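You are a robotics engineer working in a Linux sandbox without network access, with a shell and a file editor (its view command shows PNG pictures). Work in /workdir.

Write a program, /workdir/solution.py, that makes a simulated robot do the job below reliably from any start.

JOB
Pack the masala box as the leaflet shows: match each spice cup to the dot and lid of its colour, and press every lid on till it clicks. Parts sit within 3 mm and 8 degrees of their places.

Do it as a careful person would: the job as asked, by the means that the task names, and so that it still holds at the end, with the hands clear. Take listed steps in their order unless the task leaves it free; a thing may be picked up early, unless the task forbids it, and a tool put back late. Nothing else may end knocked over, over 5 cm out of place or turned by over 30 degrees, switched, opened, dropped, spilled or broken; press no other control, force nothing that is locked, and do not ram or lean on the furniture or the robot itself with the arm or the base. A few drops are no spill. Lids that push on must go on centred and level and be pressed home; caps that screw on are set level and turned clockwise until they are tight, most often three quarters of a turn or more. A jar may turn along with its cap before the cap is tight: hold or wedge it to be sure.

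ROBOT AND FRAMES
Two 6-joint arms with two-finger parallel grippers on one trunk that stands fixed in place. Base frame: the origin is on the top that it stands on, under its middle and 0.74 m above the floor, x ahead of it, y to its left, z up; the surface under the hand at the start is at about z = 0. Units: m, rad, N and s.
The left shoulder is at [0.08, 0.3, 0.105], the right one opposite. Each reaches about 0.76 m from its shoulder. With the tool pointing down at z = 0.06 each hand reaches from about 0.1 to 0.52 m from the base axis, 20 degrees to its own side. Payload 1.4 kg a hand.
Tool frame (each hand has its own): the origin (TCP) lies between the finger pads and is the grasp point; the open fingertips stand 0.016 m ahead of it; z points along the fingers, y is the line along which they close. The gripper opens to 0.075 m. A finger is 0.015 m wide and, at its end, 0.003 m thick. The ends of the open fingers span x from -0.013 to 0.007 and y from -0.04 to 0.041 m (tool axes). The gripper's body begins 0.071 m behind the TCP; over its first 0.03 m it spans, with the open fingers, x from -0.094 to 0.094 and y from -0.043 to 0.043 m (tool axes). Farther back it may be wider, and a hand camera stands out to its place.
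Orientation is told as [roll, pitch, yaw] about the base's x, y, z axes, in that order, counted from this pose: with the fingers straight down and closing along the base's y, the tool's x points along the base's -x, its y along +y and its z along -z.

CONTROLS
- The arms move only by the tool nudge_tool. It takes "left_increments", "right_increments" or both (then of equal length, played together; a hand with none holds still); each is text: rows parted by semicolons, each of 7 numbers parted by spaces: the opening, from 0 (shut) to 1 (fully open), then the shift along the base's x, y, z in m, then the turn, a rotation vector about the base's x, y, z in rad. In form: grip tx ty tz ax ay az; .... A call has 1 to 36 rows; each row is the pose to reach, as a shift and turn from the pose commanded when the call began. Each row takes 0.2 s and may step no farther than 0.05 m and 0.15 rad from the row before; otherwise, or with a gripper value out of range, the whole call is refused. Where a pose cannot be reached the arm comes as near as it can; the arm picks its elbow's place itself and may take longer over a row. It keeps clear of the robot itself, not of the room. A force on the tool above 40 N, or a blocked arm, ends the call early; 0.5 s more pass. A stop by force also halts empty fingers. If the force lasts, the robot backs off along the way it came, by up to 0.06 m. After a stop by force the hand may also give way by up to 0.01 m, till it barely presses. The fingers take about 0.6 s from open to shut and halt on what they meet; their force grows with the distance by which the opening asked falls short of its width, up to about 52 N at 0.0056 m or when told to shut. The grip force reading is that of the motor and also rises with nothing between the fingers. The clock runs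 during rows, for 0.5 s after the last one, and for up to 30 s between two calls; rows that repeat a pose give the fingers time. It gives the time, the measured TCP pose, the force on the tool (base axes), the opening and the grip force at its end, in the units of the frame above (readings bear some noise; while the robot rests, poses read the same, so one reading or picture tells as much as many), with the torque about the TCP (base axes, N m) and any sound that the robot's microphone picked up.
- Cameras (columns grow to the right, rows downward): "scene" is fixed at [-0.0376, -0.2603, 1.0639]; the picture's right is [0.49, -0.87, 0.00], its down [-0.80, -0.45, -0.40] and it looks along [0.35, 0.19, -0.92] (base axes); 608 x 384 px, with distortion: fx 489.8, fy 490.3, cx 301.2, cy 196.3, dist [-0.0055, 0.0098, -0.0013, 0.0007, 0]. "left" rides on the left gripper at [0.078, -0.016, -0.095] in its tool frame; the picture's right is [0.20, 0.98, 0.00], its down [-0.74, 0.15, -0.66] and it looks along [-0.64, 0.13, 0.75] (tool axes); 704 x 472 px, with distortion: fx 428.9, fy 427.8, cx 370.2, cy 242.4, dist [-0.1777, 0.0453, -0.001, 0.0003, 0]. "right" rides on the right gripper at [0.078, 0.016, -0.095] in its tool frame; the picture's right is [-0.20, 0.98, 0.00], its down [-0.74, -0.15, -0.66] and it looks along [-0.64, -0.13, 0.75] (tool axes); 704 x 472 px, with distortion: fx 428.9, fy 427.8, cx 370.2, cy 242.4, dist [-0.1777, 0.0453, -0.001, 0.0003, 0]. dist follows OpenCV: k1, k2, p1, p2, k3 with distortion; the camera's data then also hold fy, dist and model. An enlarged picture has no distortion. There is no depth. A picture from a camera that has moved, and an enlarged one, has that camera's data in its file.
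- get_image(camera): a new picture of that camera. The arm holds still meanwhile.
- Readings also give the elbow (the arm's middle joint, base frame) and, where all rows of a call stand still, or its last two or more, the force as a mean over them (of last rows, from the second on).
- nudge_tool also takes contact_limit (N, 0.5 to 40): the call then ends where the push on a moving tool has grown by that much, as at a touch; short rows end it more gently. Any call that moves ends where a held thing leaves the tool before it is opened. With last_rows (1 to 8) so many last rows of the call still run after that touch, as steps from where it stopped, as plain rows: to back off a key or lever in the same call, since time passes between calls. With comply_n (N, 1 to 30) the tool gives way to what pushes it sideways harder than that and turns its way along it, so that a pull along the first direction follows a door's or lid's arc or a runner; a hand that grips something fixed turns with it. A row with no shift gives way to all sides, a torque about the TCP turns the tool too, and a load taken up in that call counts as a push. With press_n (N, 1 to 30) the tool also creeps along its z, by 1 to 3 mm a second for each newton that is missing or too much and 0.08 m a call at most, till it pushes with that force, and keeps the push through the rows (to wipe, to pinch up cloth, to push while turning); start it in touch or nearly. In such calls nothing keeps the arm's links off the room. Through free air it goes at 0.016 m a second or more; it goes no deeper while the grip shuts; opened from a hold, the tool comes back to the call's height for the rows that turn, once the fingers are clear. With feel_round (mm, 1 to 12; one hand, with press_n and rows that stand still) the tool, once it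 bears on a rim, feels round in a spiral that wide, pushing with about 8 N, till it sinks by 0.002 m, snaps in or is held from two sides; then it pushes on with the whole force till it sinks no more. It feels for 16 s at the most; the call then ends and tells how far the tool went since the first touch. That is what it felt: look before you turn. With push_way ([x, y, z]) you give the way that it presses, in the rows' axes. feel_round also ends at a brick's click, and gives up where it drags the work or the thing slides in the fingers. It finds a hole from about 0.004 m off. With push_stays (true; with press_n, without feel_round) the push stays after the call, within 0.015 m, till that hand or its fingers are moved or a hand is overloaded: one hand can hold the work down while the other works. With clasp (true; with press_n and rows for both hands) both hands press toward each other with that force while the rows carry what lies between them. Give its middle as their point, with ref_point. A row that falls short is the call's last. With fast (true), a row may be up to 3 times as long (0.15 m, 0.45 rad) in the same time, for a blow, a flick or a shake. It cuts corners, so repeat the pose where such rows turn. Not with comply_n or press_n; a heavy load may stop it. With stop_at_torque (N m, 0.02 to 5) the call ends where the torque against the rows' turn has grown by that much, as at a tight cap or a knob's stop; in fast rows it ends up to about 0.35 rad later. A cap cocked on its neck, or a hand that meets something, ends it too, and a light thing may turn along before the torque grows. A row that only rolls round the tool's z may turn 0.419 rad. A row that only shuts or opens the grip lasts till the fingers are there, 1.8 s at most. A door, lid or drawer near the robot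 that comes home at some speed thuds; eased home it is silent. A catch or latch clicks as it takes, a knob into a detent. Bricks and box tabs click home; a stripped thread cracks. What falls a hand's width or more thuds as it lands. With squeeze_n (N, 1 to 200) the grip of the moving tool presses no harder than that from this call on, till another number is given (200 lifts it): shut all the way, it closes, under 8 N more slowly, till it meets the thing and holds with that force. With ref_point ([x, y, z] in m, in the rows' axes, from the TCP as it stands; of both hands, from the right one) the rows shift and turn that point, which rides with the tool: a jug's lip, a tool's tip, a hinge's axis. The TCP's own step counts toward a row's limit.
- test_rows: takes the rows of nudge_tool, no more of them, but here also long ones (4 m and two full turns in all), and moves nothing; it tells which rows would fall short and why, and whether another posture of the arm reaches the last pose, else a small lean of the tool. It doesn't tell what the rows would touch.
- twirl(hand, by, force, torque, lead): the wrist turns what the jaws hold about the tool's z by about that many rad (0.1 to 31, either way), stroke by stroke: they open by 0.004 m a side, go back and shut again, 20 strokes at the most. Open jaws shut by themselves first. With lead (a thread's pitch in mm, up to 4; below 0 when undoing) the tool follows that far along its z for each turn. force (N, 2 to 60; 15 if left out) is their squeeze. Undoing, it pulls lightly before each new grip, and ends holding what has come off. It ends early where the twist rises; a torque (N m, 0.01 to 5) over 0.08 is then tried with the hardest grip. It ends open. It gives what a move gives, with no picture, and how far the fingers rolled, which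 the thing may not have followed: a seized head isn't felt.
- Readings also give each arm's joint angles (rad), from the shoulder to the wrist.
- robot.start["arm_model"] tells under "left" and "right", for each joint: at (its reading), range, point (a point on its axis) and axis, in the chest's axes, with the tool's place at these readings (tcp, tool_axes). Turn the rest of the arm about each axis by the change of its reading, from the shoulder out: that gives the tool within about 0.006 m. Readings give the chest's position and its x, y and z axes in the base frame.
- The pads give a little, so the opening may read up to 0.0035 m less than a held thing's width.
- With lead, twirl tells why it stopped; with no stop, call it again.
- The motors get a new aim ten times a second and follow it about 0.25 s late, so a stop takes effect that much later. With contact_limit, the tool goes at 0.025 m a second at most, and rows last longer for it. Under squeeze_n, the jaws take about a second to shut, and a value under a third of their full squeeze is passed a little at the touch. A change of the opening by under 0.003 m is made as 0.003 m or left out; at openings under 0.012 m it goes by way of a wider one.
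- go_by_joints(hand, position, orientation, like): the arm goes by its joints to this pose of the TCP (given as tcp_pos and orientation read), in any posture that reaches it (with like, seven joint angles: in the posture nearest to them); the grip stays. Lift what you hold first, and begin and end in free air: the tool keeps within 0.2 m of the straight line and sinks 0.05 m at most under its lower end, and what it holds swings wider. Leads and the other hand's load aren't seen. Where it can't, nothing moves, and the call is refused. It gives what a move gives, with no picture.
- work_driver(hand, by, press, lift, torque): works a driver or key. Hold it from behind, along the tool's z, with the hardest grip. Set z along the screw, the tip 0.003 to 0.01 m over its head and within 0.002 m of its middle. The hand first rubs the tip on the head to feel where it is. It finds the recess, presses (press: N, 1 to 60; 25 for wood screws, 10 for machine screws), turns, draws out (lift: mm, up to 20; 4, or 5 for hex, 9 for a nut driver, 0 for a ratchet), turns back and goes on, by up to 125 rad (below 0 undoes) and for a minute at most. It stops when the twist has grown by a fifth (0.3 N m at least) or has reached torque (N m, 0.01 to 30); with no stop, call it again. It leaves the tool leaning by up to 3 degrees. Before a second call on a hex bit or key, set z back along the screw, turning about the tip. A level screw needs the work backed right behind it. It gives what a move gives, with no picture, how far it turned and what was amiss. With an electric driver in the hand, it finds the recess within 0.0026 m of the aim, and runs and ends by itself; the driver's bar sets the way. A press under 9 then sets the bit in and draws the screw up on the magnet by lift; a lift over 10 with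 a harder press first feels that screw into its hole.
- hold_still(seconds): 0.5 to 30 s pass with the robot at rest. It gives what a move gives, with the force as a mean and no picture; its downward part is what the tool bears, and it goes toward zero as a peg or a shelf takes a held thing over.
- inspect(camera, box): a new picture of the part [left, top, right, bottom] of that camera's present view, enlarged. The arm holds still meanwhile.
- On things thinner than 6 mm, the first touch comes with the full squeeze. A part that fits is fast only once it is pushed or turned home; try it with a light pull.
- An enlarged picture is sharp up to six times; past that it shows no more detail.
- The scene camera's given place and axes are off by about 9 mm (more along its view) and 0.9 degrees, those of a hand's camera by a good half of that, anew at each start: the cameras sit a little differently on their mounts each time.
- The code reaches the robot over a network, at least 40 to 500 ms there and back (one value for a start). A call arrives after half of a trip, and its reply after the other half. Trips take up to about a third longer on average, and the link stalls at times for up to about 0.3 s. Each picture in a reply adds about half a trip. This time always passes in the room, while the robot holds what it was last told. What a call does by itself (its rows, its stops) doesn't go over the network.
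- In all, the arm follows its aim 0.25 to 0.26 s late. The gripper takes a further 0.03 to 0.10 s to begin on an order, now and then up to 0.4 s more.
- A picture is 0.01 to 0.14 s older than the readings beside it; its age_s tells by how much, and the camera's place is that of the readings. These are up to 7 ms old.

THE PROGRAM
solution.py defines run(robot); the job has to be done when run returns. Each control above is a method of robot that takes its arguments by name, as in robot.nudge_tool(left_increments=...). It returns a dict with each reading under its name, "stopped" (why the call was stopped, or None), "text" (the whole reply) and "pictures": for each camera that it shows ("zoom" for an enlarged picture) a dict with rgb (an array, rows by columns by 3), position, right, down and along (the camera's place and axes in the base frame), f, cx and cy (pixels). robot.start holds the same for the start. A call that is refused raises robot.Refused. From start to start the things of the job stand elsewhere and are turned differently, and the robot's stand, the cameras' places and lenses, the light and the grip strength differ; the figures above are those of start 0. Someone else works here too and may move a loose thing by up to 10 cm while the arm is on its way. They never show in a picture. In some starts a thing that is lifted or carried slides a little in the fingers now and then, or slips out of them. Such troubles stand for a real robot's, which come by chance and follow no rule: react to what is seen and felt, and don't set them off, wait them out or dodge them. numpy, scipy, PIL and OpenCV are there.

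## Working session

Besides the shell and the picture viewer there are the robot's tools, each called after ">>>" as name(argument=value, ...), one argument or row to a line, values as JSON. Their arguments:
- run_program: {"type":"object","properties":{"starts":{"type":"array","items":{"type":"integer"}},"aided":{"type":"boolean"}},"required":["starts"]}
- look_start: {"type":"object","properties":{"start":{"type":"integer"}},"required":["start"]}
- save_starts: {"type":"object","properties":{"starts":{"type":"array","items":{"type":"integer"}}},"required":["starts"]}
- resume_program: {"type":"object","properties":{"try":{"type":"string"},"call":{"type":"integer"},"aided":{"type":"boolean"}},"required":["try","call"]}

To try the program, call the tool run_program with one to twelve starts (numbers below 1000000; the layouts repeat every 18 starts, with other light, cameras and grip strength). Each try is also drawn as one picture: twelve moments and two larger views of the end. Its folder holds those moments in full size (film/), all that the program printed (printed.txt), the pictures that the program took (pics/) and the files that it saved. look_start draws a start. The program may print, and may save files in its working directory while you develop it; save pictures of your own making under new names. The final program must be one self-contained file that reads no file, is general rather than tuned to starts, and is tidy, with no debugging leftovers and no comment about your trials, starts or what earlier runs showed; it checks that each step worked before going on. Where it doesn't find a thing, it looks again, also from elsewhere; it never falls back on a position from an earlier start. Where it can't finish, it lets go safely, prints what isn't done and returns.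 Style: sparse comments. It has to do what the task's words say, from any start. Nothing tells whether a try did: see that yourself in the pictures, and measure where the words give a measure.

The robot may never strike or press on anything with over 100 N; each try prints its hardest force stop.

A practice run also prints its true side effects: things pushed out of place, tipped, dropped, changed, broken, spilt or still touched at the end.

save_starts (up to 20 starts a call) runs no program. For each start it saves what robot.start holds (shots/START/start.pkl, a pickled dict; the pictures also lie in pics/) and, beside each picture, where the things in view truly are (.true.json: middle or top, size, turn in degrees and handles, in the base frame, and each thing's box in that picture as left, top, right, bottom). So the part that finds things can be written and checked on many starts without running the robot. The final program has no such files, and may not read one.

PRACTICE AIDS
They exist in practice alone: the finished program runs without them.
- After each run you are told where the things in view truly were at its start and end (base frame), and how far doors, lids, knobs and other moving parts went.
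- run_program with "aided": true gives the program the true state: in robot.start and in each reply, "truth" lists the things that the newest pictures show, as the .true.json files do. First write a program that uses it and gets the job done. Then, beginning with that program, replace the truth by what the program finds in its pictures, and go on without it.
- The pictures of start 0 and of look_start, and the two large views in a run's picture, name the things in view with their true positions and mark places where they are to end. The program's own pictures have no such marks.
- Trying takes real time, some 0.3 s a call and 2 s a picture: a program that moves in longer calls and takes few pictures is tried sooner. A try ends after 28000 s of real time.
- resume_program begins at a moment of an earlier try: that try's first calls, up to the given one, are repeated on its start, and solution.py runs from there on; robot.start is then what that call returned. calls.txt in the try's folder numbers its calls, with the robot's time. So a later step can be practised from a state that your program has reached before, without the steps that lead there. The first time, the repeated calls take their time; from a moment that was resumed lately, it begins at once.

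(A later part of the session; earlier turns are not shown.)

```bash
cd /workdir && cat src/k_job.py
```

```text
# ---------------------------------------------------------------- the job

STEPS = [PARTS[:1], PARTS[1:7], PARTS[7:14], PARTS[14:15], PARTS[15:]]
MOST_LEAN = {'cup': 0.08, 'lid': 0.08, 'cover': 0.04, 'spoon': 0.13}


def levelled(T, height):
    """A pose without a lean too slight to be told, kept in place at this height."""
    lean = rot(unit(np.cross(UP, T[:3, 2])) * tilt(T))
    R = T[:3, :3] if tilt(T) > 0.06 else lean.T @ T[:3, :3]
    return pose(R, apply(T, height * UP) - height * R[:, 2])


def sits(found, name, box):
    """Whether a fit shows a part in its place. Cups and the spoon have some play there."""
    off = inv(box @ shift(*place_of(name))) @ found.T
    gap = apply(off, 0.025 * UP) - 0.025 * UP
    return found.quality > 0.3 and norm(gap[:2]) < 0.004 and abs(gap[2]) < 0.003 and tilt(off) < MOST_LEAN[name[0]]


def title(name):
    return 'the ' + ('%s %s' % name[::-1] if name[1] else 'glass lid' if name[0] == 'cover' else name[0])


class Job(Scout):
    def __init__(self, robot):
        super().__init__(robot)
        self.tried, self.shunned = [], []
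        self.origin, self.delivered = None, False

    def sight(self, name):
        """Brings a hand before a part and looks at it; returns the plan and the pose in which to grasp."""
        world, kind, grip = self.world, name[0], GRIPS[name[0]]
        for _ in range(4):
            plan = make_plan(world, self.arms, name, self.shunned)
            if plan.cost == np.inf:
                world.forget(name)
                raise Mishap('no hand reaches it')
            arm, hold = plan.arm, grasp(kind, plan.yaw, plan.lean)
            planned = world.loose[name] @ hold
            self.tried = [(arm.hand, planned)]
            self.clear(arm)
            arm.opening = OPEN
            arm.travel(planned @ LOOK, world.obstacles())
            found = world.observe(arm.snap(), 0.25, name)
            if found is None:
                raise Mishap('it is not where it was')
            world.expect(name, levelled(found.T, grip.height))
            T = world.loose[name] @ hold
            gap, room = between(planned, T), clearance(hull(arm.hand, grip.approach), T, world.obstacles(name))
            if norm(gap[3:]) < 0.012 and norm(gap[:3]) < 0.2 and room > 0.001 and arm.model.ease(T) > 0.01:
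                return plan, T
        raise Mishap('its place stays uncertain')

    def take(self, name):
        plan, T = self.sight(name)
        arm, kind, grip = plan.arm, name[0], GRIPS[name[0]]
        before, after = T @ shift(0, 0, -0.02), lifted(T, first_lift(kind))
        if not arm.reaches([before, T, after]):
            raise Mishap('the robot is in its own way')
        arm.opening = grip.approach
        arm.glide(before)
        arm.glide(T, 0.007)
        if arm.settle(T, within=0.001) > 0.003:
            raise Mishap('the hand does not get there')
        arm.grip(0.0, squeeze_n=grip.squeeze)
        if abs(arm.width - grip.width) > 0.005:
            raise Mishap('the grasp missed')
        arm.load = Load(name, inv(grasp(kind, 0, plan.lean)))
        self.origin, self.search = self.world.loose[name], None
        self.world.handled.add(name)
        self.world.forget(name)
        arm.glide(after, 0.008)
        self.see_load(arm, arm.snap())
        return plan

    def see_load(self, arm, view, others=NOTHING):
        name = arm.load.name
        found = match_held(view, shape_of(*name), arm.T, arm.T @ arm.load.T, GRIPS[name[0]].slide, others)
        if found.quality > 0.3:
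            arm.load = arm.load._replace(T=inv(arm.T) @ found.T)
        return found

    def line_up(self, arm, spot=None):
        """Hovers the load over its place, or over a spot, and returns the tool's pose that sets it there."""
        world, name = self.world, arm.load.name
        hover = GRIPS[name[0]].hover if spot is None else first_lift(name[0])
        goal, yaw, close = world.goal(name) if spot is None else spot, 0.0, False

        def aim():
            excess = arm.lean[0] - np.clip(arm.lean[0], *STANDING)
            return goal @ pose(rz(yaw) @ ry(excess), 0) @ inv(arm.load.T)

        for _ in range(6):
            if close:
                arm.glide(lifted(aim(), hover), 0.01)
            else:
                (cost,), (yaw,) = (rate_place(world, arm, name, arm.lean[None]) if spot is None else
                                   rate_spot(world, arm, name, arm.lean[None], spot))
                if cost == np.inf:
                    raise Mishap('it cannot be set there as it is held')
                arm.travel(lifted(aim(), hover), world.obstacles(), land=False)
            before, view = aim(), arm.snap()
            self.see_load(arm, view)
            if spot is None:
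                box = self.see_box(view, arm.held())
                if box is None:
                    raise Mishap('the box is not where it was')
                goal = box @ shift(*place_of(name))
            elif not (close or name[0] == 'spoon' or world.still_free(view, spot, name, arm.held())):
                raise Mishap('the spot is taken')
            jump = between(before, aim())
            if close and norm(jump[3:]) < 0.003 and norm(jump[:3]) < 0.05:
                return aim()
            close = norm(jump[3:]) < 0.02 and norm(jump[:3]) < 0.1
        raise Mishap('it does not stay lined up')

    def let_go(self, arm):
        grip, arm.load = GRIPS[arm.load.name[0]], None
        arm.grip(grip.release)
        arm.glide(lifted(arm.T, 0.022), 0.008)

    def set_down(self, arm, spot):
        name = arm.load.name
        arm.lower(lifted(self.line_up(arm, spot), -0.0005), 12)
        self.world.expect(name, spot)
        self.let_go(arm)

    def put_in(self, arm, T):
        """Takes the load the last of its way to the tool's pose T; returns whether it got there."""
        name, clicks = arm.load.name, self.link.clicks
        if name[0] in ('lid', 'cover'):
            for force in (28, 30):
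                arm.press(force)
                if self.link.clicks > clicks:
                    return True
            return False
        if arm.lower(lifted(T, -0.0005), 12) > 0.004:
            return False
        if name[0] == 'cup':
            return True
        view = arm.snap()
        box = self.see_box(view, arm.held())
        return box is not None and sits(self.see_load(arm, view, solids(shape_of('box'), box)), name, box)

    def seat(self, arm):
        """Puts the load in its place, lets go and returns a picture of it."""
        name, grip = arm.load.name, GRIPS[arm.load.name[0]]
        for _ in range(3):
            T = self.line_up(arm)
            entry = lifted(T, grip.entry)
            arm.glide(entry, 0.008)
            if arm.settle(entry, arm.load.T[:3, 3], tries=4) < 0.002 and self.put_in(arm, T):
                break
            arm.glide(lifted(T, grip.hover), 0.008)
        else:
            raise Mishap('it does not go in')
        self.delivered = True
        self.world.expect(name, self.world.goal(name))
        self.let_go(arm)
        arm.opening = OPEN
        arm.glide(arm.T @ shift(0, 0, -0.035))
        return arm.snap()

    def confirm(self, name, view):
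        """Whether a part shows in its place, in this picture or else from another side."""
        world, p = self.world, self.world.goal(name)[:3, 3] + 0.02 * UP
        slide = (0.005, 0.005, 0.0003 if name[0] == 'spoon' else 0.005)
        for turn in (None, 0.0, 0.9, -0.9):
            view = view if turn is None else self.look(*self.viewpoint(p, 0.22, 0.55, turn))
            box = self.see_box(view) if view else None
            if box is not None:
                found = fit(view, shape_of(*name), box @ shift(*place_of(name)), (0.1, 0.1, 0.02), slide,
                            (6, 4, 3, 2, 1.5, 1.2), world.solids(name))
                if sits(found, name, box):
                    return True
        return False

    def recover(self):
        """Frees the hands: what is still held is set down, and an empty hand backs off."""
        for arm in self.out - {None}:
            if arm.load and not arm.holds():
                self.world.last_seen[arm.load.name] = np.r_[arm.T[:2, 3], BOARD]
                arm.load = None
            if arm.load is None and arm.opening == 0:
                arm.grip(min(OPEN, arm.width + 0.008))
            ups = [lifted(arm.T, h) for h in (0.04, 0.03, 0.02, 0.01)]
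            if arm.T[2, 3] < 0.11:
                arm.glide(next((T for T in ups if arm.model.ease(T) > 0.02), arm.T @ LOOK), 0.008)
            if arm.load:
                self.see_load(arm, arm.snap())
                name = arm.load.name
                spots = [] if name[0] == 'spoon' else list(likely_spots(self.world, name, [arm], arm.T[:3, 3], 10))
                self.set_down(arm, min(spots, key=lambda s: rate_spot(self.world, arm, name, arm.lean[None], s)[0][0],
                                       default=self.origin))

    def pack(self, name):
        """Brings one part to its place, over a free spot if need be; returns what stands in the way, if anything."""
        self.shunned, self.search, self.delivered = [], None, False
        trouble, clicks = None, self.link.clicks
        for _ in range(8):
            try:
                view = None
                if trouble:
                    self.recover()
                    view = self.find_box_again()
                if not self.delivered:
                    if not self.find(name):
                        return 'it is nowhere to be seen'
                    plan = self.take(name)
                    if plan.spot is not None:
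                        self.set_down(plan.arm, plan.spot)
                        trouble = None
                        continue
                    view = self.seat(plan.arm)
                if self.confirm(name, view):
                    self.world.packed.add(name)
                    self.world.forget(name)
                    return None
                self.delivered = self.link.clicks > clicks
                raise Mishap('it does not sit right')
            except Mishap as mishap:
                self.shunned += self.tried
                self.tried, trouble = [], str(mishap)
        return trouble or 'no hand brings it to its place'

    def persist(self, step):
        """Tries a step a few times; returns what stands in the way, if anything."""
        trouble = None
        for _ in range(3):
            try:
                self.recover()
                return step()
            except Mishap as mishap:
                trouble = str(mishap)
        return trouble

    def pack_all(self):
        for step in STEPS:
            troubles = {}
            for name in step + step:
                if name not in self.world.packed:
                    troubles[name] = self.persist(lambda: self.pack(name))
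            troubles = ['%s: %s' % (title(name), trouble) for name, trouble in troubles.items() if trouble]
            if troubles:
                return '; '.join(troubles)
        return None

    def withdraw(self):
        """Clears the hands. A load for which there is no free spot is lowered where it is until it rests."""
        trouble = self.persist(self.clear)
        for arm in self.arms:
            if arm.load:
                try:
                    arm.lower(lifted(arm.T, 0.01 - arm.T[2, 3]), 8)
                    self.let_go(arm)
                except Mishap:
                    pass
                trouble = self.persist(self.clear)
        return trouble

    def run(self):
        trouble = self.persist(self.survey) or self.pack_all()
        if trouble:
            left = [title(name) for name in PARTS if not self.world or name not in self.world.packed]
            print('Not done: %s. Stopped because of %s.' % (', '.join(left), trouble))
        trouble = self.withdraw()
        if trouble:
            print('Not done: the hands are not clear, as %s.' % trouble)


def run(robot):
    Job(robot).run()
```

```bash
cd /workdir && cat src/d_view.py src/e_find.py
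```

```text
# ---------------------------------------------------------------- pictures

def sample(img, px):
    px = np.asarray(px, np.float32)
    flat = px.reshape(-1, 2)
    rows = np.resize(flat, (-(-len(flat) // 256), 256, 2))
    out = cv2.remap(img, rows, None, cv2.INTER_LINEAR, borderMode=cv2.BORDER_REPLICATE)
    return out.reshape(-1, *img.shape[2:])[:len(flat)].reshape(*px.shape[:-1], *img.shape[2:])


def tones(rgb):
    """Log brightness and two log colour ratios."""
    g = np.log(cv2.GaussianBlur(rgb.astype(np.float32), (0, 0), 0.7) + 20)
    return np.dstack([g.mean(2), 1.3 * (g[..., 0] - g[..., 1]), 1.3 * (g[..., 1] - g[..., 2])])


class View:
    def __init__(self, picture):
        self.rgb = np.ascontiguousarray(picture['rgb'])
        u, _, vt = np.linalg.svd(np.array([picture['right'], picture['down'], picture['along']], float).T)
        self.T = pose(u @ vt, picture['position'])
        self.f = np.array([picture['f'], picture.get('fy', picture['f'])], float)
        self.c = np.array([picture['cx'], picture['cy']], float)
        self.dist = np.zeros(5) if picture.get('dist') is None else np.array(picture['dist'], float)
        self.size = np.array(self.rgb.shape[1::-1])
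        self.tones = tones(self.rgb)
        self.light = cv2.GaussianBlur((self.rgb.astype(np.float32) / 255) ** 2, (0, 0), 0.5)
        self.hand_mask = np.zeros(self.rgb.shape[:2], np.float32)
        self.mount = self.photo = self.odds = None

    @property
    def eye(self):
        return self.T[:3, 3]

    def pixels(self, pts):
        z = np.maximum(pts[..., 2], 1e-3)
        x, y = pts[..., 0] / z, pts[..., 1] / z
        k1, k2, p1, p2, k3 = self.dist
        r2 = np.minimum(x * x + y * y, 2.0)
        g = 1 + r2 * (k1 + r2 * (k2 + r2 * k3))
        u = x * g + 2 * p1 * x * y + p2 * (r2 + 2 * x * x)
        v = y * g + 2 * p2 * x * y + p1 * (r2 + 2 * y * y)
        return np.clip(np.stack([u, v], -1) * self.f + self.c, -5000, 5000)

    def project(self, pts):
        return self.pixels(apply(inv(self.T), pts))

    def level(self, p, z):
        """The point at height z that shows where p does."""
        return self.eye + (p - self.eye) * (z - self.eye[2]) / (p[2] - self.eye[2])

    def mask_fingers(self, mount, width):
        self.mount, mask = mount, np.zeros_like(self.hand_mask)
        for s in (1, -1):
            ring = np.array([[[x, s * (width / 2 + t), z] for x in (FINGER_FRONT, back) for t in (0, thick)]
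                             for z, back, thick in FINGER])
            for piece in np.concatenate([ring[:-1], ring[1:]], 1):
                px = self.pixels(apply(inv(mount), piece)).round().astype(np.int32)
                cv2.fillConvexPoly(mask, cv2.convexHull(px), 1.0)
        self.hand_mask = cv2.dilate(mask, np.ones((7, 7)))
        self.hand_mask[int(self.pixels(apply(inv(mount), [FINGER_FRONT, 0, -0.058]))[1]):] = 1

    def sees(self, pts):
        px = self.project(pts)
        ok = (px > 4).all(-1) & (px < self.size - 5).all(-1)
        if self.mount is not None:
            before = apply(self.mount @ inv(self.T), pts)[..., 0] > FINGER_FRONT + 0.001
            ok &= before | (sample(self.hand_mask, px) < 0.5)
        return ok


def profiles(img, px, normal, s, breadth=1.5):
    line = px[:, None] + normal[:, None] * s[:, None]
    side = breadth * normal[:, None, ::-1] * [1, -1]
    return sample(img, np.stack([line - side, line, line + side])).mean(0)


def find_edges(view, px, normal, sigma, colour=None, soft=0.12):
    """Distance along each normal to the likeliest edge, and its weight; colour (index or -1) lies inside."""
    step = 0.5 if sigma < 2 else 1.0
    reach, k = np.ceil(2.5 * sigma) + 3, int(round(1 / step))
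    s = np.arange(-reach, reach + 0.01, step)
    tone = profiles(view.tones, px, normal, s, 2.5)
    e = norm(tone[:, 2 * k:] - tone[:, :-2 * k])
    s, peak = s[k + 1:-k - 1], e[:, 1:-1]
    gain = peak / (peak + soft) * (peak >= e[:, :-2]) * (peak > e[:, 2:])
    for index in set(() if colour is None else colour) - {-1}:
        m = colour == index
        inner, outer = (profiles(view.odds[index], px[m], normal[m], s + d) for d in (-2.5, 2.5))
        gain[m] *= 0.15 + 0.85 * np.sqrt(inner) * (1 - 0.6 * outer)
    best = np.argmax(gain * np.exp(-0.5 * (s / sigma) ** 2), 1)
    gap, weight = s[best], gain[np.arange(len(px)), best]
    # Blur acts on linear light, so only there does an edge lie where it is steepest.
    s = np.arange(-3, 3.01, 0.5)
    middle = s[1:] - 0.25
    window = np.exp(-0.5 * (middle / 1.3) ** 2)
    for _ in range(3 if sigma < 2 else 1):
        slope = np.diff(profiles(view.light, px + normal * gap[:, None], normal, s), axis=1)
        way = (slope * window[:, None]).sum(1, keepdims=True)
        mass = np.maximum((slope * way).sum(-1), 0) * window
        gap = gap + np.clip(1.5 * (mass @ middle) / (mass.sum(1) + 1e-15), -0.5, 0.5)
    return gap, weight


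def edge_map(view, blur):
    g = norm(np.dstack([cv2.Sobel(view.tones, -1, 1, 0), cv2.Sobel(view.tones, -1, 0, 1)])) / 4
    return cv2.GaussianBlur(g / (g + 0.2), (0, 0), blur)


def find_mount(hand, views):
    """The camera's place on the hand, from the outline of the open fingers."""
    front = [(FINGER_FRONT, t, z) for z, t in [(-0.032, 0.0162), (-0.022, 0.0119), (-0.012, 0.0077), (-0.006, 0.0063),
                                               (0.0, 0.0053), (0.008, 0.0038), (0.0155, 0.0025), (0.016, -0.0002)]]
    back = [(x, 0.0326 * (0.016 - z) - 0.0002, z) for z, x in [(0.016, -0.0038), (0.013, -0.007), (0.006, -0.0143),
                                                               (0.0, -0.0198), (-0.012, -0.0292), (-0.022, -0.0372)]]
    line = np.array(front + back) + [0, OPEN / 2, 0]
    start, run = (np.vstack([a, a * [1, -1, 1]]) for a in (line[:-1], np.diff(line, axis=0)))
    pts = np.vstack([start + u * run for u in (0.1, 0.3, 0.5, 0.7, 0.9)])
    along = np.tile(unit(run), (5, 1))

    def image(x, p):
        return views[0].pixels(apply(inv(moved(MOUNT[hand], x)), p))

    offsets = grid(*[np.arange(-0.015, 0.0151, 0.001)] * 3)
    edges = sum(edge_map(v, 1.5) for v in views)
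    x = np.r_[0, 0, 0, offsets[sample(edges, image(np.zeros(6), pts[::3] - offsets[:, None])).mean(1).argmax()]]
    for sigma in (4, 3, 2, 1.5, 1.5):
        px = image(x, pts)
        normal = unit((image(x, pts + 1e-4 * along) - px)[:, ::-1] * [1, -1])
        found = np.array([find_edges(v, px, normal, sigma, soft=0.5) for v in views])

        def misfit(y):
            gap = (((image(y, pts) - px) * normal).sum(1) - found[:, 0]) * found[:, 1]
            return np.r_[gap.ravel(), 50 * y[:3]]

        x = least_squares(misfit, x, loss='cauchy', f_scale=sigma / 6, x_scale=0.001).x
    return moved(MOUNT[hand], x)


# ---------------------------------------------------------------- finding things

Outline = namedtuple('Outline', 'pts px normal colour trust seen')
Fit = namedtuple('Fit', 'T quality seen proof info', defaults=(0.0, 0.0, 0.0, None))
NOTHING = np.zeros((0, 11))
GREY, WOOD, TABLE = np.array([[0.04, 0.11], [0.24, 0.28], [-0.11, 0.11]])
SURFACES = [(len(PAINTS), BOARD), (len(PAINTS) + 1, 0.0)]


def ramp(x, zero, one):
    return np.clip((x - zero) / (one - zero), 0, 1)


def find_grey(views):
    """A camera's colour cast, from the wood of the board."""
    ratios = np.vstack([v.tones[::4, ::4, 1:].reshape(-1, 2) for v in views])
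    wood = GREY + WOOD
    for width in (0.1, 0.07, 0.05, 0.04):
        w = np.exp(-0.5 * (norm(ratios - wood) / width) ** 2) + 1e-12
        wood = w @ ratios / w.sum()
    return wood - WOOD


def classify(view, grey):
    """Per pixel, the odds of each part colour and of bare board or table."""
    light, ratios = view.tones[..., 0], view.tones[..., 1:] - np.float32(grey)
    strength = np.hypot(ratios[..., 0], ratios[..., 1])
    hue = np.degrees(np.arctan2(ratios[..., 1], ratios[..., 0]))

    def vivid(middle, width, weak, full):
        return ramp(abs((hue - middle + 180) % 360 - 180), width + 6, width - 6) * ramp(strength, weak, full)

    def near(centre, radius):
        return ramp(np.hypot(ratios[..., 0] - centre[0], ratios[..., 1] - centre[1]), 1.3 * radius, 0.7 * radius)

    bare = [near(WOOD, 0.11), near(TABLE, 0.08)]
    ground = np.maximum(*bare) * (1 - view.hand_mask)
    sums = cv2.resize(np.dstack([ground * light, ground]), None, fx=0.125, fy=0.125, interpolation=cv2.INTER_AREA)
    sums = cv2.GaussianBlur(sums, (0, 0), 6) + 0.1 * sums.mean((0, 1)) + 1e-4 * np.array([np.median(light), 1])
    light = light - cv2.resize(sums[..., 0] / sums[..., 1], tuple(view.size))
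    ground = ground * ramp(light, -0.7, -0.45)
    plain = ramp(strength, 0.4, 0.27) * (1 - ground)
    odds = {'yellow': vivid(83, 15, 0.3, 0.55), 'orange': vivid(50, 17, 0.45, 0.62), 'red': vivid(4, 22, 0.2, 0.4),
            'green': vivid(132, 32, 0.25, 0.42), 'blue': vivid(235, 45, 0.12, 0.28),
            'teak': vivid(49, 13, 0.4, 0.52) * ramp(strength, 0.95, 0.78),
            'white': plain * ramp(light, -0.35, 0.0), 'black': plain * ramp(light, -0.1, -0.4)}
    view.odds = np.array([odds[c] for c in PAINTS] + [np.minimum(b, ground) for b in bare], np.float32)


def outline(view, shape, T, others=NOTHING, spacing=5.0):
    """A shape's edge points that are in sight, with their pixels, outward normals and inner colours."""
    eye = apply(inv(T), view.eye)
    rows = []
    for ring in shape.rings:
        centre = np.array([*ring.centre, ring.z])
        to_eye = eye - centre
        density = view.f[0] / max(norm(to_eye), 0.05) / spacing
        a = np.linspace(0, 2 * np.pi, int(np.clip(6.3 * ring.radius * density, 12, 240)), endpoint=False)
        if ring.form == 'flanks':
            off = norm(to_eye[:2])
            count = int(ring.height * density * off / norm(to_eye)) if off > ring.radius else 0
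            turn = np.arccos(min(1.0, ring.radius / max(off, 1e-9)))
            out = np.repeat([rz(s * turn) @ unit(to_eye * [1, 1, 0]) for s in (1, -1)], count, 0)
            rise = np.tile(np.linspace(0, ring.height, count + 2)[1:-1], 2)
            pts, along = centre + ring.radius * out + rise[:, None] * UP, UP + 0 * out
        elif ring.form == 'oval':
            out, size = np.c_[0 * a, np.cos(a), np.sin(a)], np.array([0, ring.radius, ring.height])
            pts, along = centre + size * out, unit(size * np.cross([1, 0, 0], out))
        else:
            out = np.c_[np.cos(a), np.sin(a), 0 * a]
            if ring.form in ('near', 'far'):
                out = out[(out @ to_eye > ring.radius) == (ring.form == 'near')]
            pts, along, out = centre + ring.radius * out, np.cross(UP, out), -out if ring.form == 'hole' else out
        colour = -1 if ring.colour is None else PAINTS.index(ring.colour)
        rows.append((pts, along, out, np.full(len(pts), colour), np.full(len(pts), ring.trust)))
    pts, along, out, colour, trust = (np.concatenate(column) for column in zip(*rows))
    pts, along, out = apply(T, pts), along @ T[:3, :3].T, out @ T[:3, :3].T
    own = ~hidden(pts, view.eye, solids(shape, T), -0.0012)
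    ok = own & view.sees(pts) & ~hidden(pts, view.eye, others, 0.001)
    pts, px = pts[ok], view.project(pts[ok])
    normal = unit((view.project(pts + 1e-4 * along[ok]) - px)[:, ::-1] * [1, -1])
    normal *= np.sign(((view.project(pts + 1e-4 * out[ok]) - px) * normal).sum(1))[:, None]
    return Outline(pts, px, normal, colour[ok], trust[ok], ok.sum() / max(own.sum(), 1))


def fit(view, shape, T, turn, slide, sigmas=(4, 3, 2, 1.5, 1.2), others=NOTHING, axes=np.eye(3)):
    """Fits a shape's edges; turn (rad) and slide (m) say how far it may be from T, about and along these axes."""
    prior = np.kron(np.eye(2), axes) / np.r_[np.broadcast_to(turn, 3), np.broadcast_to(slide, 3)]
    expected, prior = T, prior @ prior.T
    for sigma in sigmas:
        line = outline(view, shape, T, others)
        if len(line.pts) < 12:
            return Fit(T)
        gap, weight = find_edges(view, line.px, line.normal, sigma, line.colour)
        G = ((view.project(line.pts + 1e-5 * np.eye(3)[:, None]) - line.px) * line.normal).sum(-1).T / 1e-5
        J, x, off = np.c_[np.cross(line.pts - T[:3, 3], G), G], np.zeros(6), between(expected, T)
        for _ in range(5):
            w = line.trust * weight / (1 + ((gap - J @ x) / (0.5 * sigma)) ** 2) / sigma ** 2
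            info = J.T @ (J * w[:, None])
            x = np.linalg.solve(info + prior, J.T @ (w * gap) - prior @ off)
        T = moved(T, x)
    support = weight * np.exp(-((gap - J @ x) / (1.5 / line.trust ** 0.25)) ** 2)
    proof = (support - 0.3).sum() * norm(T[:3, 3] - view.eye) / view.f[0] / 0.03
    return Fit(T, float(np.average(support, weights=line.trust)), line.seen, float(proof), info)


def slide_match(view, shape, T, reach, others=NOTHING):
    """Slides a shape across the picture, at its own height, to where its colours and edges fit best."""
    line = outline(view, shape, T, others, 8.0)
    if len(line.pts) < 10:
        return 0.0, T
    mid, step = line.pts.mean(0), max(0.002, reach / 10)
    moves = grid(*[np.arange(-reach, reach + 1e-6, step)] * 2, [0])
    px = line.px + (view.project(mid + moves) - view.project(mid))[:, None]
    across = line.normal * max(1.5, 0.7 * step * view.f[0] / norm(mid - view.eye))
    change = norm(sample(view.tones, px + across) - sample(view.tones, px - across))
    score = change / (change + 0.3)
    for index in set(line.colour) - {-1}:
        m = line.colour == index
        inner, outer = (sample(view.odds[index], px[:, m] + s * 1.5 * across[m]) for s in (-1, 1))
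        score[:, m] = 0.5 * score[:, m] * (1 + inner) + 0.5 * (inner - outer)
    score = np.average(score, 1, np.sqrt(line.trust))
    return float(score.max()), shift(*moves[score.argmax()]) @ T


def match_small(view, shape, p, others, guess=None):
    """The best pose of a cup or lid that shows near p, standing or leaning."""
    half = shift(0, 0, shape.drums[0].top / 2)

    def refine(T):
        return fit(view, shape, T, 0.15, (0.01, 0.01, 0.003), others=others)

    def merit(f):
        return f.proof - 0.1 * tilt(f.T) if f.seen else -9

    leans = [np.eye(3)] + [rot(0.37 * np.array([np.cos(a), np.sin(a), 0])) for a in np.arange(8) * np.pi / 4]
    tries = [slide_match(view, shape, pose(R, p) @ inv(half), 0.025, others) for R in leans]
    tries = tries[:1] + sorted(tries[1:], key=lambda t: -t[0])[:2]
    if guess is not None:
        tries.append(slide_match(view, shape, guess, 0.006, others))
    best = max([refine(T) for score, T in tries if score > 0.3], key=merit, default=Fit(shift(*p)))
    if best.quality > 0.3:
        nod = unit(np.cross(UP, p - view.eye))
        again = [moved(best.T @ half, np.r_[a * nod, 0, 0, 0]) @ inv(half) for a in (-0.16, 0.16)]
        best = max([best] + [refine(slide_match(view, shape, T, 0.004, others)[1]) for T in again], key=merit)
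    return best


def top_view(view, maps, low, high, z, step):
    """Maps laid onto a level plane, with the plane's points; zero where out of sight."""
    xs, ys = np.arange(low[0], high[0], step), np.arange(low[1], high[1], step)
    pts = grid(xs, ys, [z]).reshape(len(xs), len(ys), 3)
    px, ok = view.project(pts), view.sees(pts)
    return [sample(m, px) * ok for m in maps], pts


def spots(view, colour, low, high):
    """Places where a colour gathers over about a cup's width."""
    (flat,), pts = top_view(view, [view.odds[COLOURS.index(colour)]], low, high, 0.027, 0.004)
    blob = cv2.GaussianBlur(flat, (0, 0), 4.5) - 0.8 * cv2.GaussianBlur(flat, (0, 0), 12)
    peaks = (blob == cv2.dilate(blob, np.ones((9, 9)))) & (blob > 0.12)
    return pts[peaks][np.argsort(-blob[peaks])][:6]


def find_box(view, low, high, packed=()):
    """How many of the seats' colours show in their pattern, and the box's pose."""
    step, vivid = 0.004, [c for c in COLOURS if c != 'white']
    maps = {}
    for colour in vivid:
        z = BOARD + (0.04 if ('cup', colour) in packed else 0.004)
        (flat,), pts = top_view(view, [view.odds[PAINTS.index(colour)]], low - 0.07, high + 0.07, z, step)
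        maps[colour] = np.minimum(cv2.GaussianBlur(flat, (0, 0), 2.5) - 0.5 * cv2.GaussianBlur(flat, (0, 0), 8), 0.6)
    best = (0.0, np.eye(4))
    for yaw in np.radians(np.arange(0, 360, 6)):
        score = 0
        for colour in vivid:
            dx, dy, _ = rz(yaw) @ SEATS[colour] / step
            score = score + cv2.warpAffine(maps[colour], np.float32([[1, 0, -dy], [0, 1, -dx]]), flat.shape[::-1])
        if score.max() / 0.6 > best[0]:
            best = (score.max() / 0.6, pose(rz(yaw), [*pts.reshape(-1, 3)[score.argmax(), :2], BOARD]))
    return best


def disc(radius, step, inner=0.0):
    n = int(radius / step) + 1
    r = norm(grid(*[np.arange(-n, n + 1)] * 2)).reshape(2 * n + 1, -1) * step
    kernel = ((r <= radius) & (r >= inner)).astype(np.float32)
    return kernel / kernel.sum()


def cover_spots(view, low, high):
    """Places with a black knob in the middle of a bright band."""
    step, white, black = 0.004, view.odds[PAINTS.index('white')], view.odds[PAINTS.index('black')]
    (band,), pts = top_view(view, [white], low - 0.1, high + 0.1, BOARD + 0.035, step)
    (knob,), _ = top_view(view, [black], low - 0.1, high + 0.1, BOARD + 0.047, step)
    score = (cv2.filter2D(band, -1, disc(0.101, step, 0.088)) - 0.5 * cv2.filter2D(band, -1, disc(0.125, step, 0.11))
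             + 0.3 * (cv2.filter2D(knob, -1, disc(0.014, step)) - cv2.filter2D(knob, -1, disc(0.045, step, 0.03))))
    peaks = (score == cv2.dilate(score, np.ones((9, 9)))) & (score > 0.15)
    peaks &= ((pts[..., :2] > low) & (pts[..., :2] < high - [0.07, 0])).all(-1) & view.sees(pts)
    return pts[peaks][np.argsort(-score[peaks])][:3]


def match_cover(view, p, others=NOTHING):
    shape, half = shape_of('cover'), shift(0, 0, 0.035)
    leans = [np.eye(3)] + [rot(0.1 * np.array([np.cos(a), np.sin(a), 0])) for a in np.arange(6) * np.pi / 3]
    tries = [slide_match(view, shape, pose(R, [p[0], p[1], BOARD + 0.035 - k * 0.003]) @ inv(half), 0.016, others)
             for k, R in zip([0] + [1] * 6, leans)]
    fits = [fit(view, shape, T, 0.05, (0.01, 0.01, 0.003), (5, 4, 3, 2, 1.5, 1.2), others)
            for _, T in sorted(tries, key=lambda t: -t[0])[:3]]
    return max(fits, key=lambda f: f.proof)


def spoon_spots(view, low, high):
    """Places where the spoon's wood shows along a thin upright."""
    teak = view.odds[PAINTS.index('teak')]
    score = 0
    for z, width in ((0.011, 3.0), (0.035, 1.2), (0.05, 1.2), (0.08, 3.0)):
        (flat,), pts = top_view(view, [teak], low, high, BOARD + z, 0.002)
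        score = score + cv2.GaussianBlur(flat, (0, 0), width) - cv2.GaussianBlur(flat, (0, 0), 4 * width)
    peaks = (score == cv2.dilate(score, np.ones((15, 15)))) & (score > 0.4)
    return pts[peaks][np.argsort(-score[peaks])][:4]


def match_spoon(view, p, others=NOTHING):
    """The spoon in its stub, with x across its bowl; it faces the robot unless it is plainly turned."""
    spoon, stub = shape_of('spoon'), shape_of('stub')

    def refine(yaw):
        T = slide_match(view, joined(spoon, stub), pose(rz(yaw), [p[0], p[1], BOARD]), 0.012, others)[1]
        T = fit(view, joined(spoon, stub), T, (0.01, 0.01, 0.002), (0.01, 0.01, 0.001), (3, 2, 1.5, 1.2), others).T
        return fit(view, spoon, T, 1e-4, 1e-5, (1.2,), np.vstack([others, solids(stub, T)]))

    fits = [refine(yaw) for yaw in np.radians([0, 30, -30, 60, -60, 90])]
    return max(fits, key=lambda f: f.proof + 0.1 * (f is fits[0]))


def match_held(view, shape, tool, T, slide, others=NOTHING):
    """A part between the pads, where it may have swung about the line of the grip, or slid by about that much."""
    pivot = shift(*apply(inv(T) @ tool, PAD))
    shape = joined(Shape([], []), shape, -pivot[:3, 3])

    def refine(start, sigmas):
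        return fit(view, shape, start, (0.02, 0.2, 0.02), (0.006, 0.001, slide), sigmas, others, tool[:3, :3])

    best = refine(T @ pivot, (6, 4, 3, 2, 1.5, 1.2))
    if best.quality < 0.5:
        ways = grid(np.arange(-0.6, 0.61, 0.1), np.arange(-0.008, 0.0081, 0.004), np.arange(-slide, 0.0151, 0.003))
        tries = [moved(T @ pivot, np.r_[a * tool[:3, 1], tool[:3, :3] @ [x, 0, z]]) for a, x, z in ways]
        scores = [slide_match(view, shape, start, 0, others)[0] for start in tries]
        fits = [best] + [refine(tries[k], (5, 4, 3, 2, 1.5, 1.2)) for k in np.argsort(scores)[-4:]]
        best = max(fits, key=lambda f: f.proof + 0.05 * (f is best))
    return best._replace(T=best.T @ inv(pivot))


def match(view, name, p, others, guess=None):
    if name[1]:
        return match_small(view, shape_of(*name), p, others, guess)
    return match_cover(view, p, others) if name[0] == 'cover' else match_spoon(view, p, others)
```

```bash
cd /workdir && cat dev/ev6.py dev/lay.py dev/trace.py dev/build.sh dev/ed.py dev/rp.py; ls runs | tail -30
```

```text
# route stress test
exec(open('/workdir/dev/lay.py').read())
import time
from multiprocessing import Pool
np.set_printoptions(precision=2,suppress=True,linewidth=170)
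class Rb: start=Lk.reply; Refused=Exception
def one(s):
    cv2.setNumThreads(1); rng=np.random.default_rng(s); box,o=layout(s); sc=Scout(Rb); sc.world=w=World(box); true_ground(w); out=[]
    for arm in sc.arms: arm.model=Model(arm.hand,Model.MEAN+Model.SPREAD*rng.normal(size=19))
    for surveyed in (0,1):
        w.surveyed=surveyed
        if surveyed:
            for n,T in o.items(): w.expect(n,T)
        S=w.obstacles(); st=sc.tour(12)+[(a,a.rest_pose()) for a in sc.arms]+[(a,a.viewpoint(box[:3,3],S,.23,.6,t)[1]) for a in sc.arms for t in (-1.2,0,1.2)]
        if surveyed:
            for n,T in o.items():
                p=make_plan(w,sc.arms,n,[])
                if p.cost<np.inf: st.append((p.arm,T@grasp(n[0],p.yaw,p.lean)@LOOK))
                else: out.append('NOPLAN %s %s'%(n,T[:3,3]))
                st.append(sc.viewpoint(T[:3,3],.26,.45,rng.choice([-.8,0,.8])))
        if any(T is None for a,T in st): out.append('noview %d'%sum(T is None for a,T in st))
        bends=0; t0=time.process_time()
        for k in range(25):
            arm=sc.arms[k%2]; P=[T for a,T in st if a is arm and T is not None]; i,j=rng.choice(len(P),2,replace=False)
            c,short=route(arm.model,hull(arm.hand,OPEN),P[i],P[j],S,.022); bends+=len(c)>4
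            if short>0: out.append('%s short %.3f %s %s'%(arm.hand,short,to_polar(arm.hand,P[i]),to_polar(arm.hand,P[j])))
        out.append('b%d %.0fs'%(bends,time.process_time()-t0))
    return s,out
for s,out in Pool(2).imap(one,range(18)): print(s,*out,sep=' | ')
# true layouts of the 18 saved starts
exec(open('/workdir/dev/lab.py').read())
BOX={s:xy for xy,ss in {(.43,-.07):[0,4,14,16,17],(.43,-.17):[1,7,10,11,12,13,15],(.38,-.02):[2,9],(.43,-.02):[3],(.43,-.12):[5],(.38,-.12):[6],(.43,.23):[8]}.items() for s in ss}
def layout(s):
    seen={}
    for f in sorted(glob.glob('/workdir/shots/%d/pics/*.true.json'%s),key=lambda f:'scene' not in f):
        T=json.load(open(f)); T=T['things'] if isinstance(T,dict) else T
        for t in T: seen.setdefault((t['name'],tuple(t['centre'])),t)
    out={}; lids=iter(COLOURS); box=shift(*BOX[s],BOARD)
    for t in seen.values():
        n=t['name']
        if n=='masala box': box=shift(t['centre'][0],t['centre'][1]+.0145,BOARD)
    for t in seen.values():
        n=t['name']
        name=('cup',NAME[n.split()[0]]) if n.endswith(' cup') else ('cover',None) if n=='masala box lid' else ('spoon',None) if n=='spice spoon' else ('lid',next(lids)) if n=='spice cup lid' else None
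        if not name: continue
        c=np.array(t['centre']); d=c[:2]-box[:2,3]+[.05,0]; e=abs(d)-[.16,.4]; k=e.argmax(); way=np.zeros(3); way[k]=np.sign(d[k])
        R=rot(np.cross(UP,way)*np.radians(t.get('tilt',0)))
        h={'cup':.018,'lid':.013,'cover':.03,'spoon':.047}[name[0]]
        out[name]=pose(R,c-R[:,2]*h)
    return box,out
def start_pic(s,cam): return pickle.load(open('/workdir/shots/%d/start.pkl'%s,'rb'))['pictures'][cam]
class Lk: reply=pickle.load(open('/workdir/shots/0/start.pkl','rb'))
def true_ground(w):
    nx,ny=(len(np.arange(a,b,.005)) for a,b in zip(w.low,w.high)); off=(abs(w.cells-w.box[:2,3]-BOARD_MIDDLE)-BOARD_HALF).max(1)
    w.ground=np.array([off<0,(off>0)&(off<.09)],np.float32).reshape(2,nx,ny)


# dev tracing
import time as _time, pickle as _pickle, functools as _ft
np.set_printoptions(precision=1,suppress=True,linewidth=200)
_LOG=[]; _ST=[]; _NP=[0]; _J=[None]
def _mm(x): return np.round(np.asarray(x)*1e3,1)
def _clock(): return '%6.1f'%_J[0].link.reply['clock']
def _wrap(owner,name,after):
    f=getattr(owner,name) if isinstance(owner,type) else owner[name]
    def g(*a,**k):
        r=f(*a,**k); after(r,*a,**k); return r
    if isinstance(owner,type): setattr(owner,name,g)
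    else: owner[name]=g
def _act(r,self,control,**k):
    _LOG.append((control,k,{a:b for a,b in r.items() if a!='pictures'}))
    h=[x for x in SIDE if x+'_increments' in k]
    ex=[l for l in r['text'].split('\n') if not l.startswith(('left_','right_','chest','clock','stop')) and 'joints allow' not in l]
    opt={a:b for a,b in k.items() if 'increments' not in a}
    if ex or r['stopped'] or opt:
        print(_clock(),'#%d'%len(_LOG),opt,r['stopped'],ex,*([np.array(r[h[0]+'_ft_force']),'w',_mm(r[h[0]+'_width']),r[h[0]+'_grasp_force']] if h else []))
def _pic(self,camera):
    R=self.robot.get_image(camera=camera); r=R['pictures'][camera]
    _LOG.append(('get_image',camera,dict(r,rgb=None),R.get('truth'))); _NP[0]+=1
    if R.get('truth') and _NOW[0] and _NOW[0][0]=='spoon':
        print('   truth',[(t['name'],t['centre'],t['yaw'],t['tilt'],t.get('foot_top_z')) for t in R['truth'] if t['name'] in ('spice spoon','masala box')])
    return r
_wrap(Link,'act',_act); Link.picture=_pic
def _f(f): return 'q%.2f s%.2f p%.2f'%(f.quality,f.seen,f.proof)
_wrap(globals(),'calibrate',lambda r,*a:print(_clock(),'calibrate',len(a[1]),_mm(r[0][:3,3]),np.degrees(np.arctan2(r[0][1,0],r[0][0,0])).round(1),'%.1f'%r[1]))
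_wrap(globals(),'make_plan',lambda p,w,arms,n,sh:print(_clock(),'PLAN',n,_mm(w.loose[n][:3,3]),'t%.0f'%np.degrees(tilt(w.loose[n])),'%.1f'%p.cost,p.arm.hand,np.degrees([*p.lean,p.yaw]).round(),None if p.spot is None else _mm(p.spot[:3,3])))
_F=[None]
def _keep(f,*a,**k): _F.append(f)
_wrap(globals(),'fit',_keep)
def _load(f,self,arm,view,*a):
    T=inv(arm.T)@f.T; g=apply(T,GRIPS[arm.load.name[0]].height*UP)-PAD
    print(_clock(),'#%d'%len(_LOG),'load',arm.load.name[0],_f(f),'pt',_mm(g),'lean',np.degrees(arm.lean),'w',_mm(arm.width))
_wrap(Job,'see_load',_load)
_sb=Scout.see_box
def _see_box(self,view,others=NOTHING):
    _ST.append(('box',len(_LOG),self.world.box,set(self.world.packed),dict(self.world.loose),others))
    old=self.world.box; del _F[:]; r=_sb(self,view,others); print(_clock(),'box',_f(max(_F,key=lambda f:f.quality)),len(_F),None if r is None else _mm(between(old,r))); return r
Scout.see_box=_see_box
def _sits(r,f,name,box):
    off=inv(box@shift(*place_of(name)))@f.T
    print(_clock(),'#%d'%len(_LOG),'SITS' if r else 'NOTSIT',name,_f(f),_mm(apply(off,.025*UP)-.025*UP),'tilt',np.degrees(rotvec(off[:3,:3])))
_wrap(globals(),'sits',_sits)
_wrap(Arm,'lower',lambda r,*a:print(_clock(),'  lowered, left',_mm(r)))
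class Mishap(Mishap):
    def __init__(self,m): super().__init__(m); print(_clock(),'#%d'%len(_LOG),'MISHAP',_NOW[0],m[:70])
_NOW=[None]; _pk=Job.pack
def _pack(self,name): _NOW[0]=name; return _pk(self,name)
Job.pack=_pack
_wrap(World,'observe',lambda f,self,v,reach,w=None:w and print(_clock(),'#%d'%len(_LOG),'observe',w,f and (_f(f),_mm(f.T[:3,3]).tolist(),round(np.degrees(tilt(f.T))))))
def _settle(r,self,T,point=np.zeros(3),within=0.0007,tries=3):
    print(_clock(),'#%d'%len(_LOG),'  settled',_mm(apply(self.T,point)-apply(T,point)),_mm(between(T,self.T)[:3]))
_wrap(Arm,'settle',_settle)
_wrap(Scout,'survey',lambda r,self:print(_clock(),'surveyed; missing',[n for n in PARTS if n not in self.world.loose],'cpu %.0f'%_time.process_time()))
import sys as _sys
_out=open('trace.txt','w'); _print=print
def print(*a):
    _print(*a,file=_out,flush=True)
    if any(k in str(x) for x in a for k in ('MISHAP','Stopped','Not done','end cpu')): _print(*a)
def run(robot):
    _J[0]=job=Job(robot)
    try: job.run()
    finally:
        print(_clock(),'end cpu %.0f pics %d calls %d packed %d'%(_time.process_time(),_NP[0],len(_LOG),len(job.world.packed) if job.world else -1))
        _pickle.dump((_LOG,[(a.hand,a.model.x,a.mount,a.grey) for a in job.arms],job.world and job.world.box,_ST),open('log.pkl','wb'))
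#!/bin/bash
# build.sh [extra dev files]: concatenates src into solution.py
cd /workdir; cat src/[a-z]_*.py "$@" > solution.py; python -c "import ast;ast.parse(open('solution.py').read())" && wc -l solution.py
def sub(path,old,new):
    s=open('/workdir/src/'+path).read(); assert s.count(old)==1,(path,s.count(old),old); open('/workdir/src/'+path,'w').write(s.replace(old,new))
def span(path,a,b,new):
    s=open('/workdir/src/'+path).read(); i=s.index(a); j=len(s) if b is None else s.index(b,i); open('/workdir/src/'+path,'w').write(s[:i]+new+s[j:])
exec(open('/workdir/dev/lg.py').read())
from PIL import Image
np.set_printoptions(precision=2,suppress=True,linewidth=170)
def picfile(run,i):
    # i: 1-based number in the trace log
    L=log(run)[0]; n=sum(l[0]=='get_image' for l in L[:i])
    fs=sorted(f for f in glob.glob('/workdir/runs/%s/pics/*.png'%run) if not os.path.basename(f).startswith('000'))
    return fs[n-1]
def view_of(run,i):
    L,A,box=log(run); c,hand,pic=L[i-1][:3]; assert c=='get_image',c
    pic=dict(pic,rgb=np.array(Image.open(picfile(run,i)).convert('RGB')))
    class Lk: reply=before(L,i)
    arm=Arm(Lk,hand); arm.model,arm.mount,arm.grey=A[hand]
    v=arm.develop(Photo(pic,arm.joints,arm.width))
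    return arm,v,box
def draw(view,shape,T,others=NOTHING,im=None,k=2,col=None):
    im=cv2.resize(view.rgb,None,fx=k,fy=k,interpolation=cv2.INTER_CUBIC) if im is None else im
    o=outline(view,shape,T,others)
    if len(o.pts)==0: return im
    gap,w=find_edges(view,o.px,o.normal,1.2,o.colour); sup=w*np.exp(-(gap/(1.5/o.trust**.25))**2)
    for p,s in zip(o.px,sup): cv2.circle(im,tuple(((p+.5)*k-.5).round().astype(int)),1,col or ((0,255,0) if s>.4 else (255,0,255)),-1)
    return im
def ff(f): return 'q%.2f s%.2f p%.2f'%(f.quality,f.seen,f.proof)
017_start20
017_start21
017_start22
017_start26
017_start29
017_start30
018_start37
018_start38
018_start41
018_start42
018_start43
018_start45
018_start46
018_start47
018_start49
018_start50
018_start52
018_start53
019_start54
019_start55
019_start57
019_start58
019_start59
019_start60
019_start62
019_start66
019_start69
019_start71
019_start74
019_start77
```

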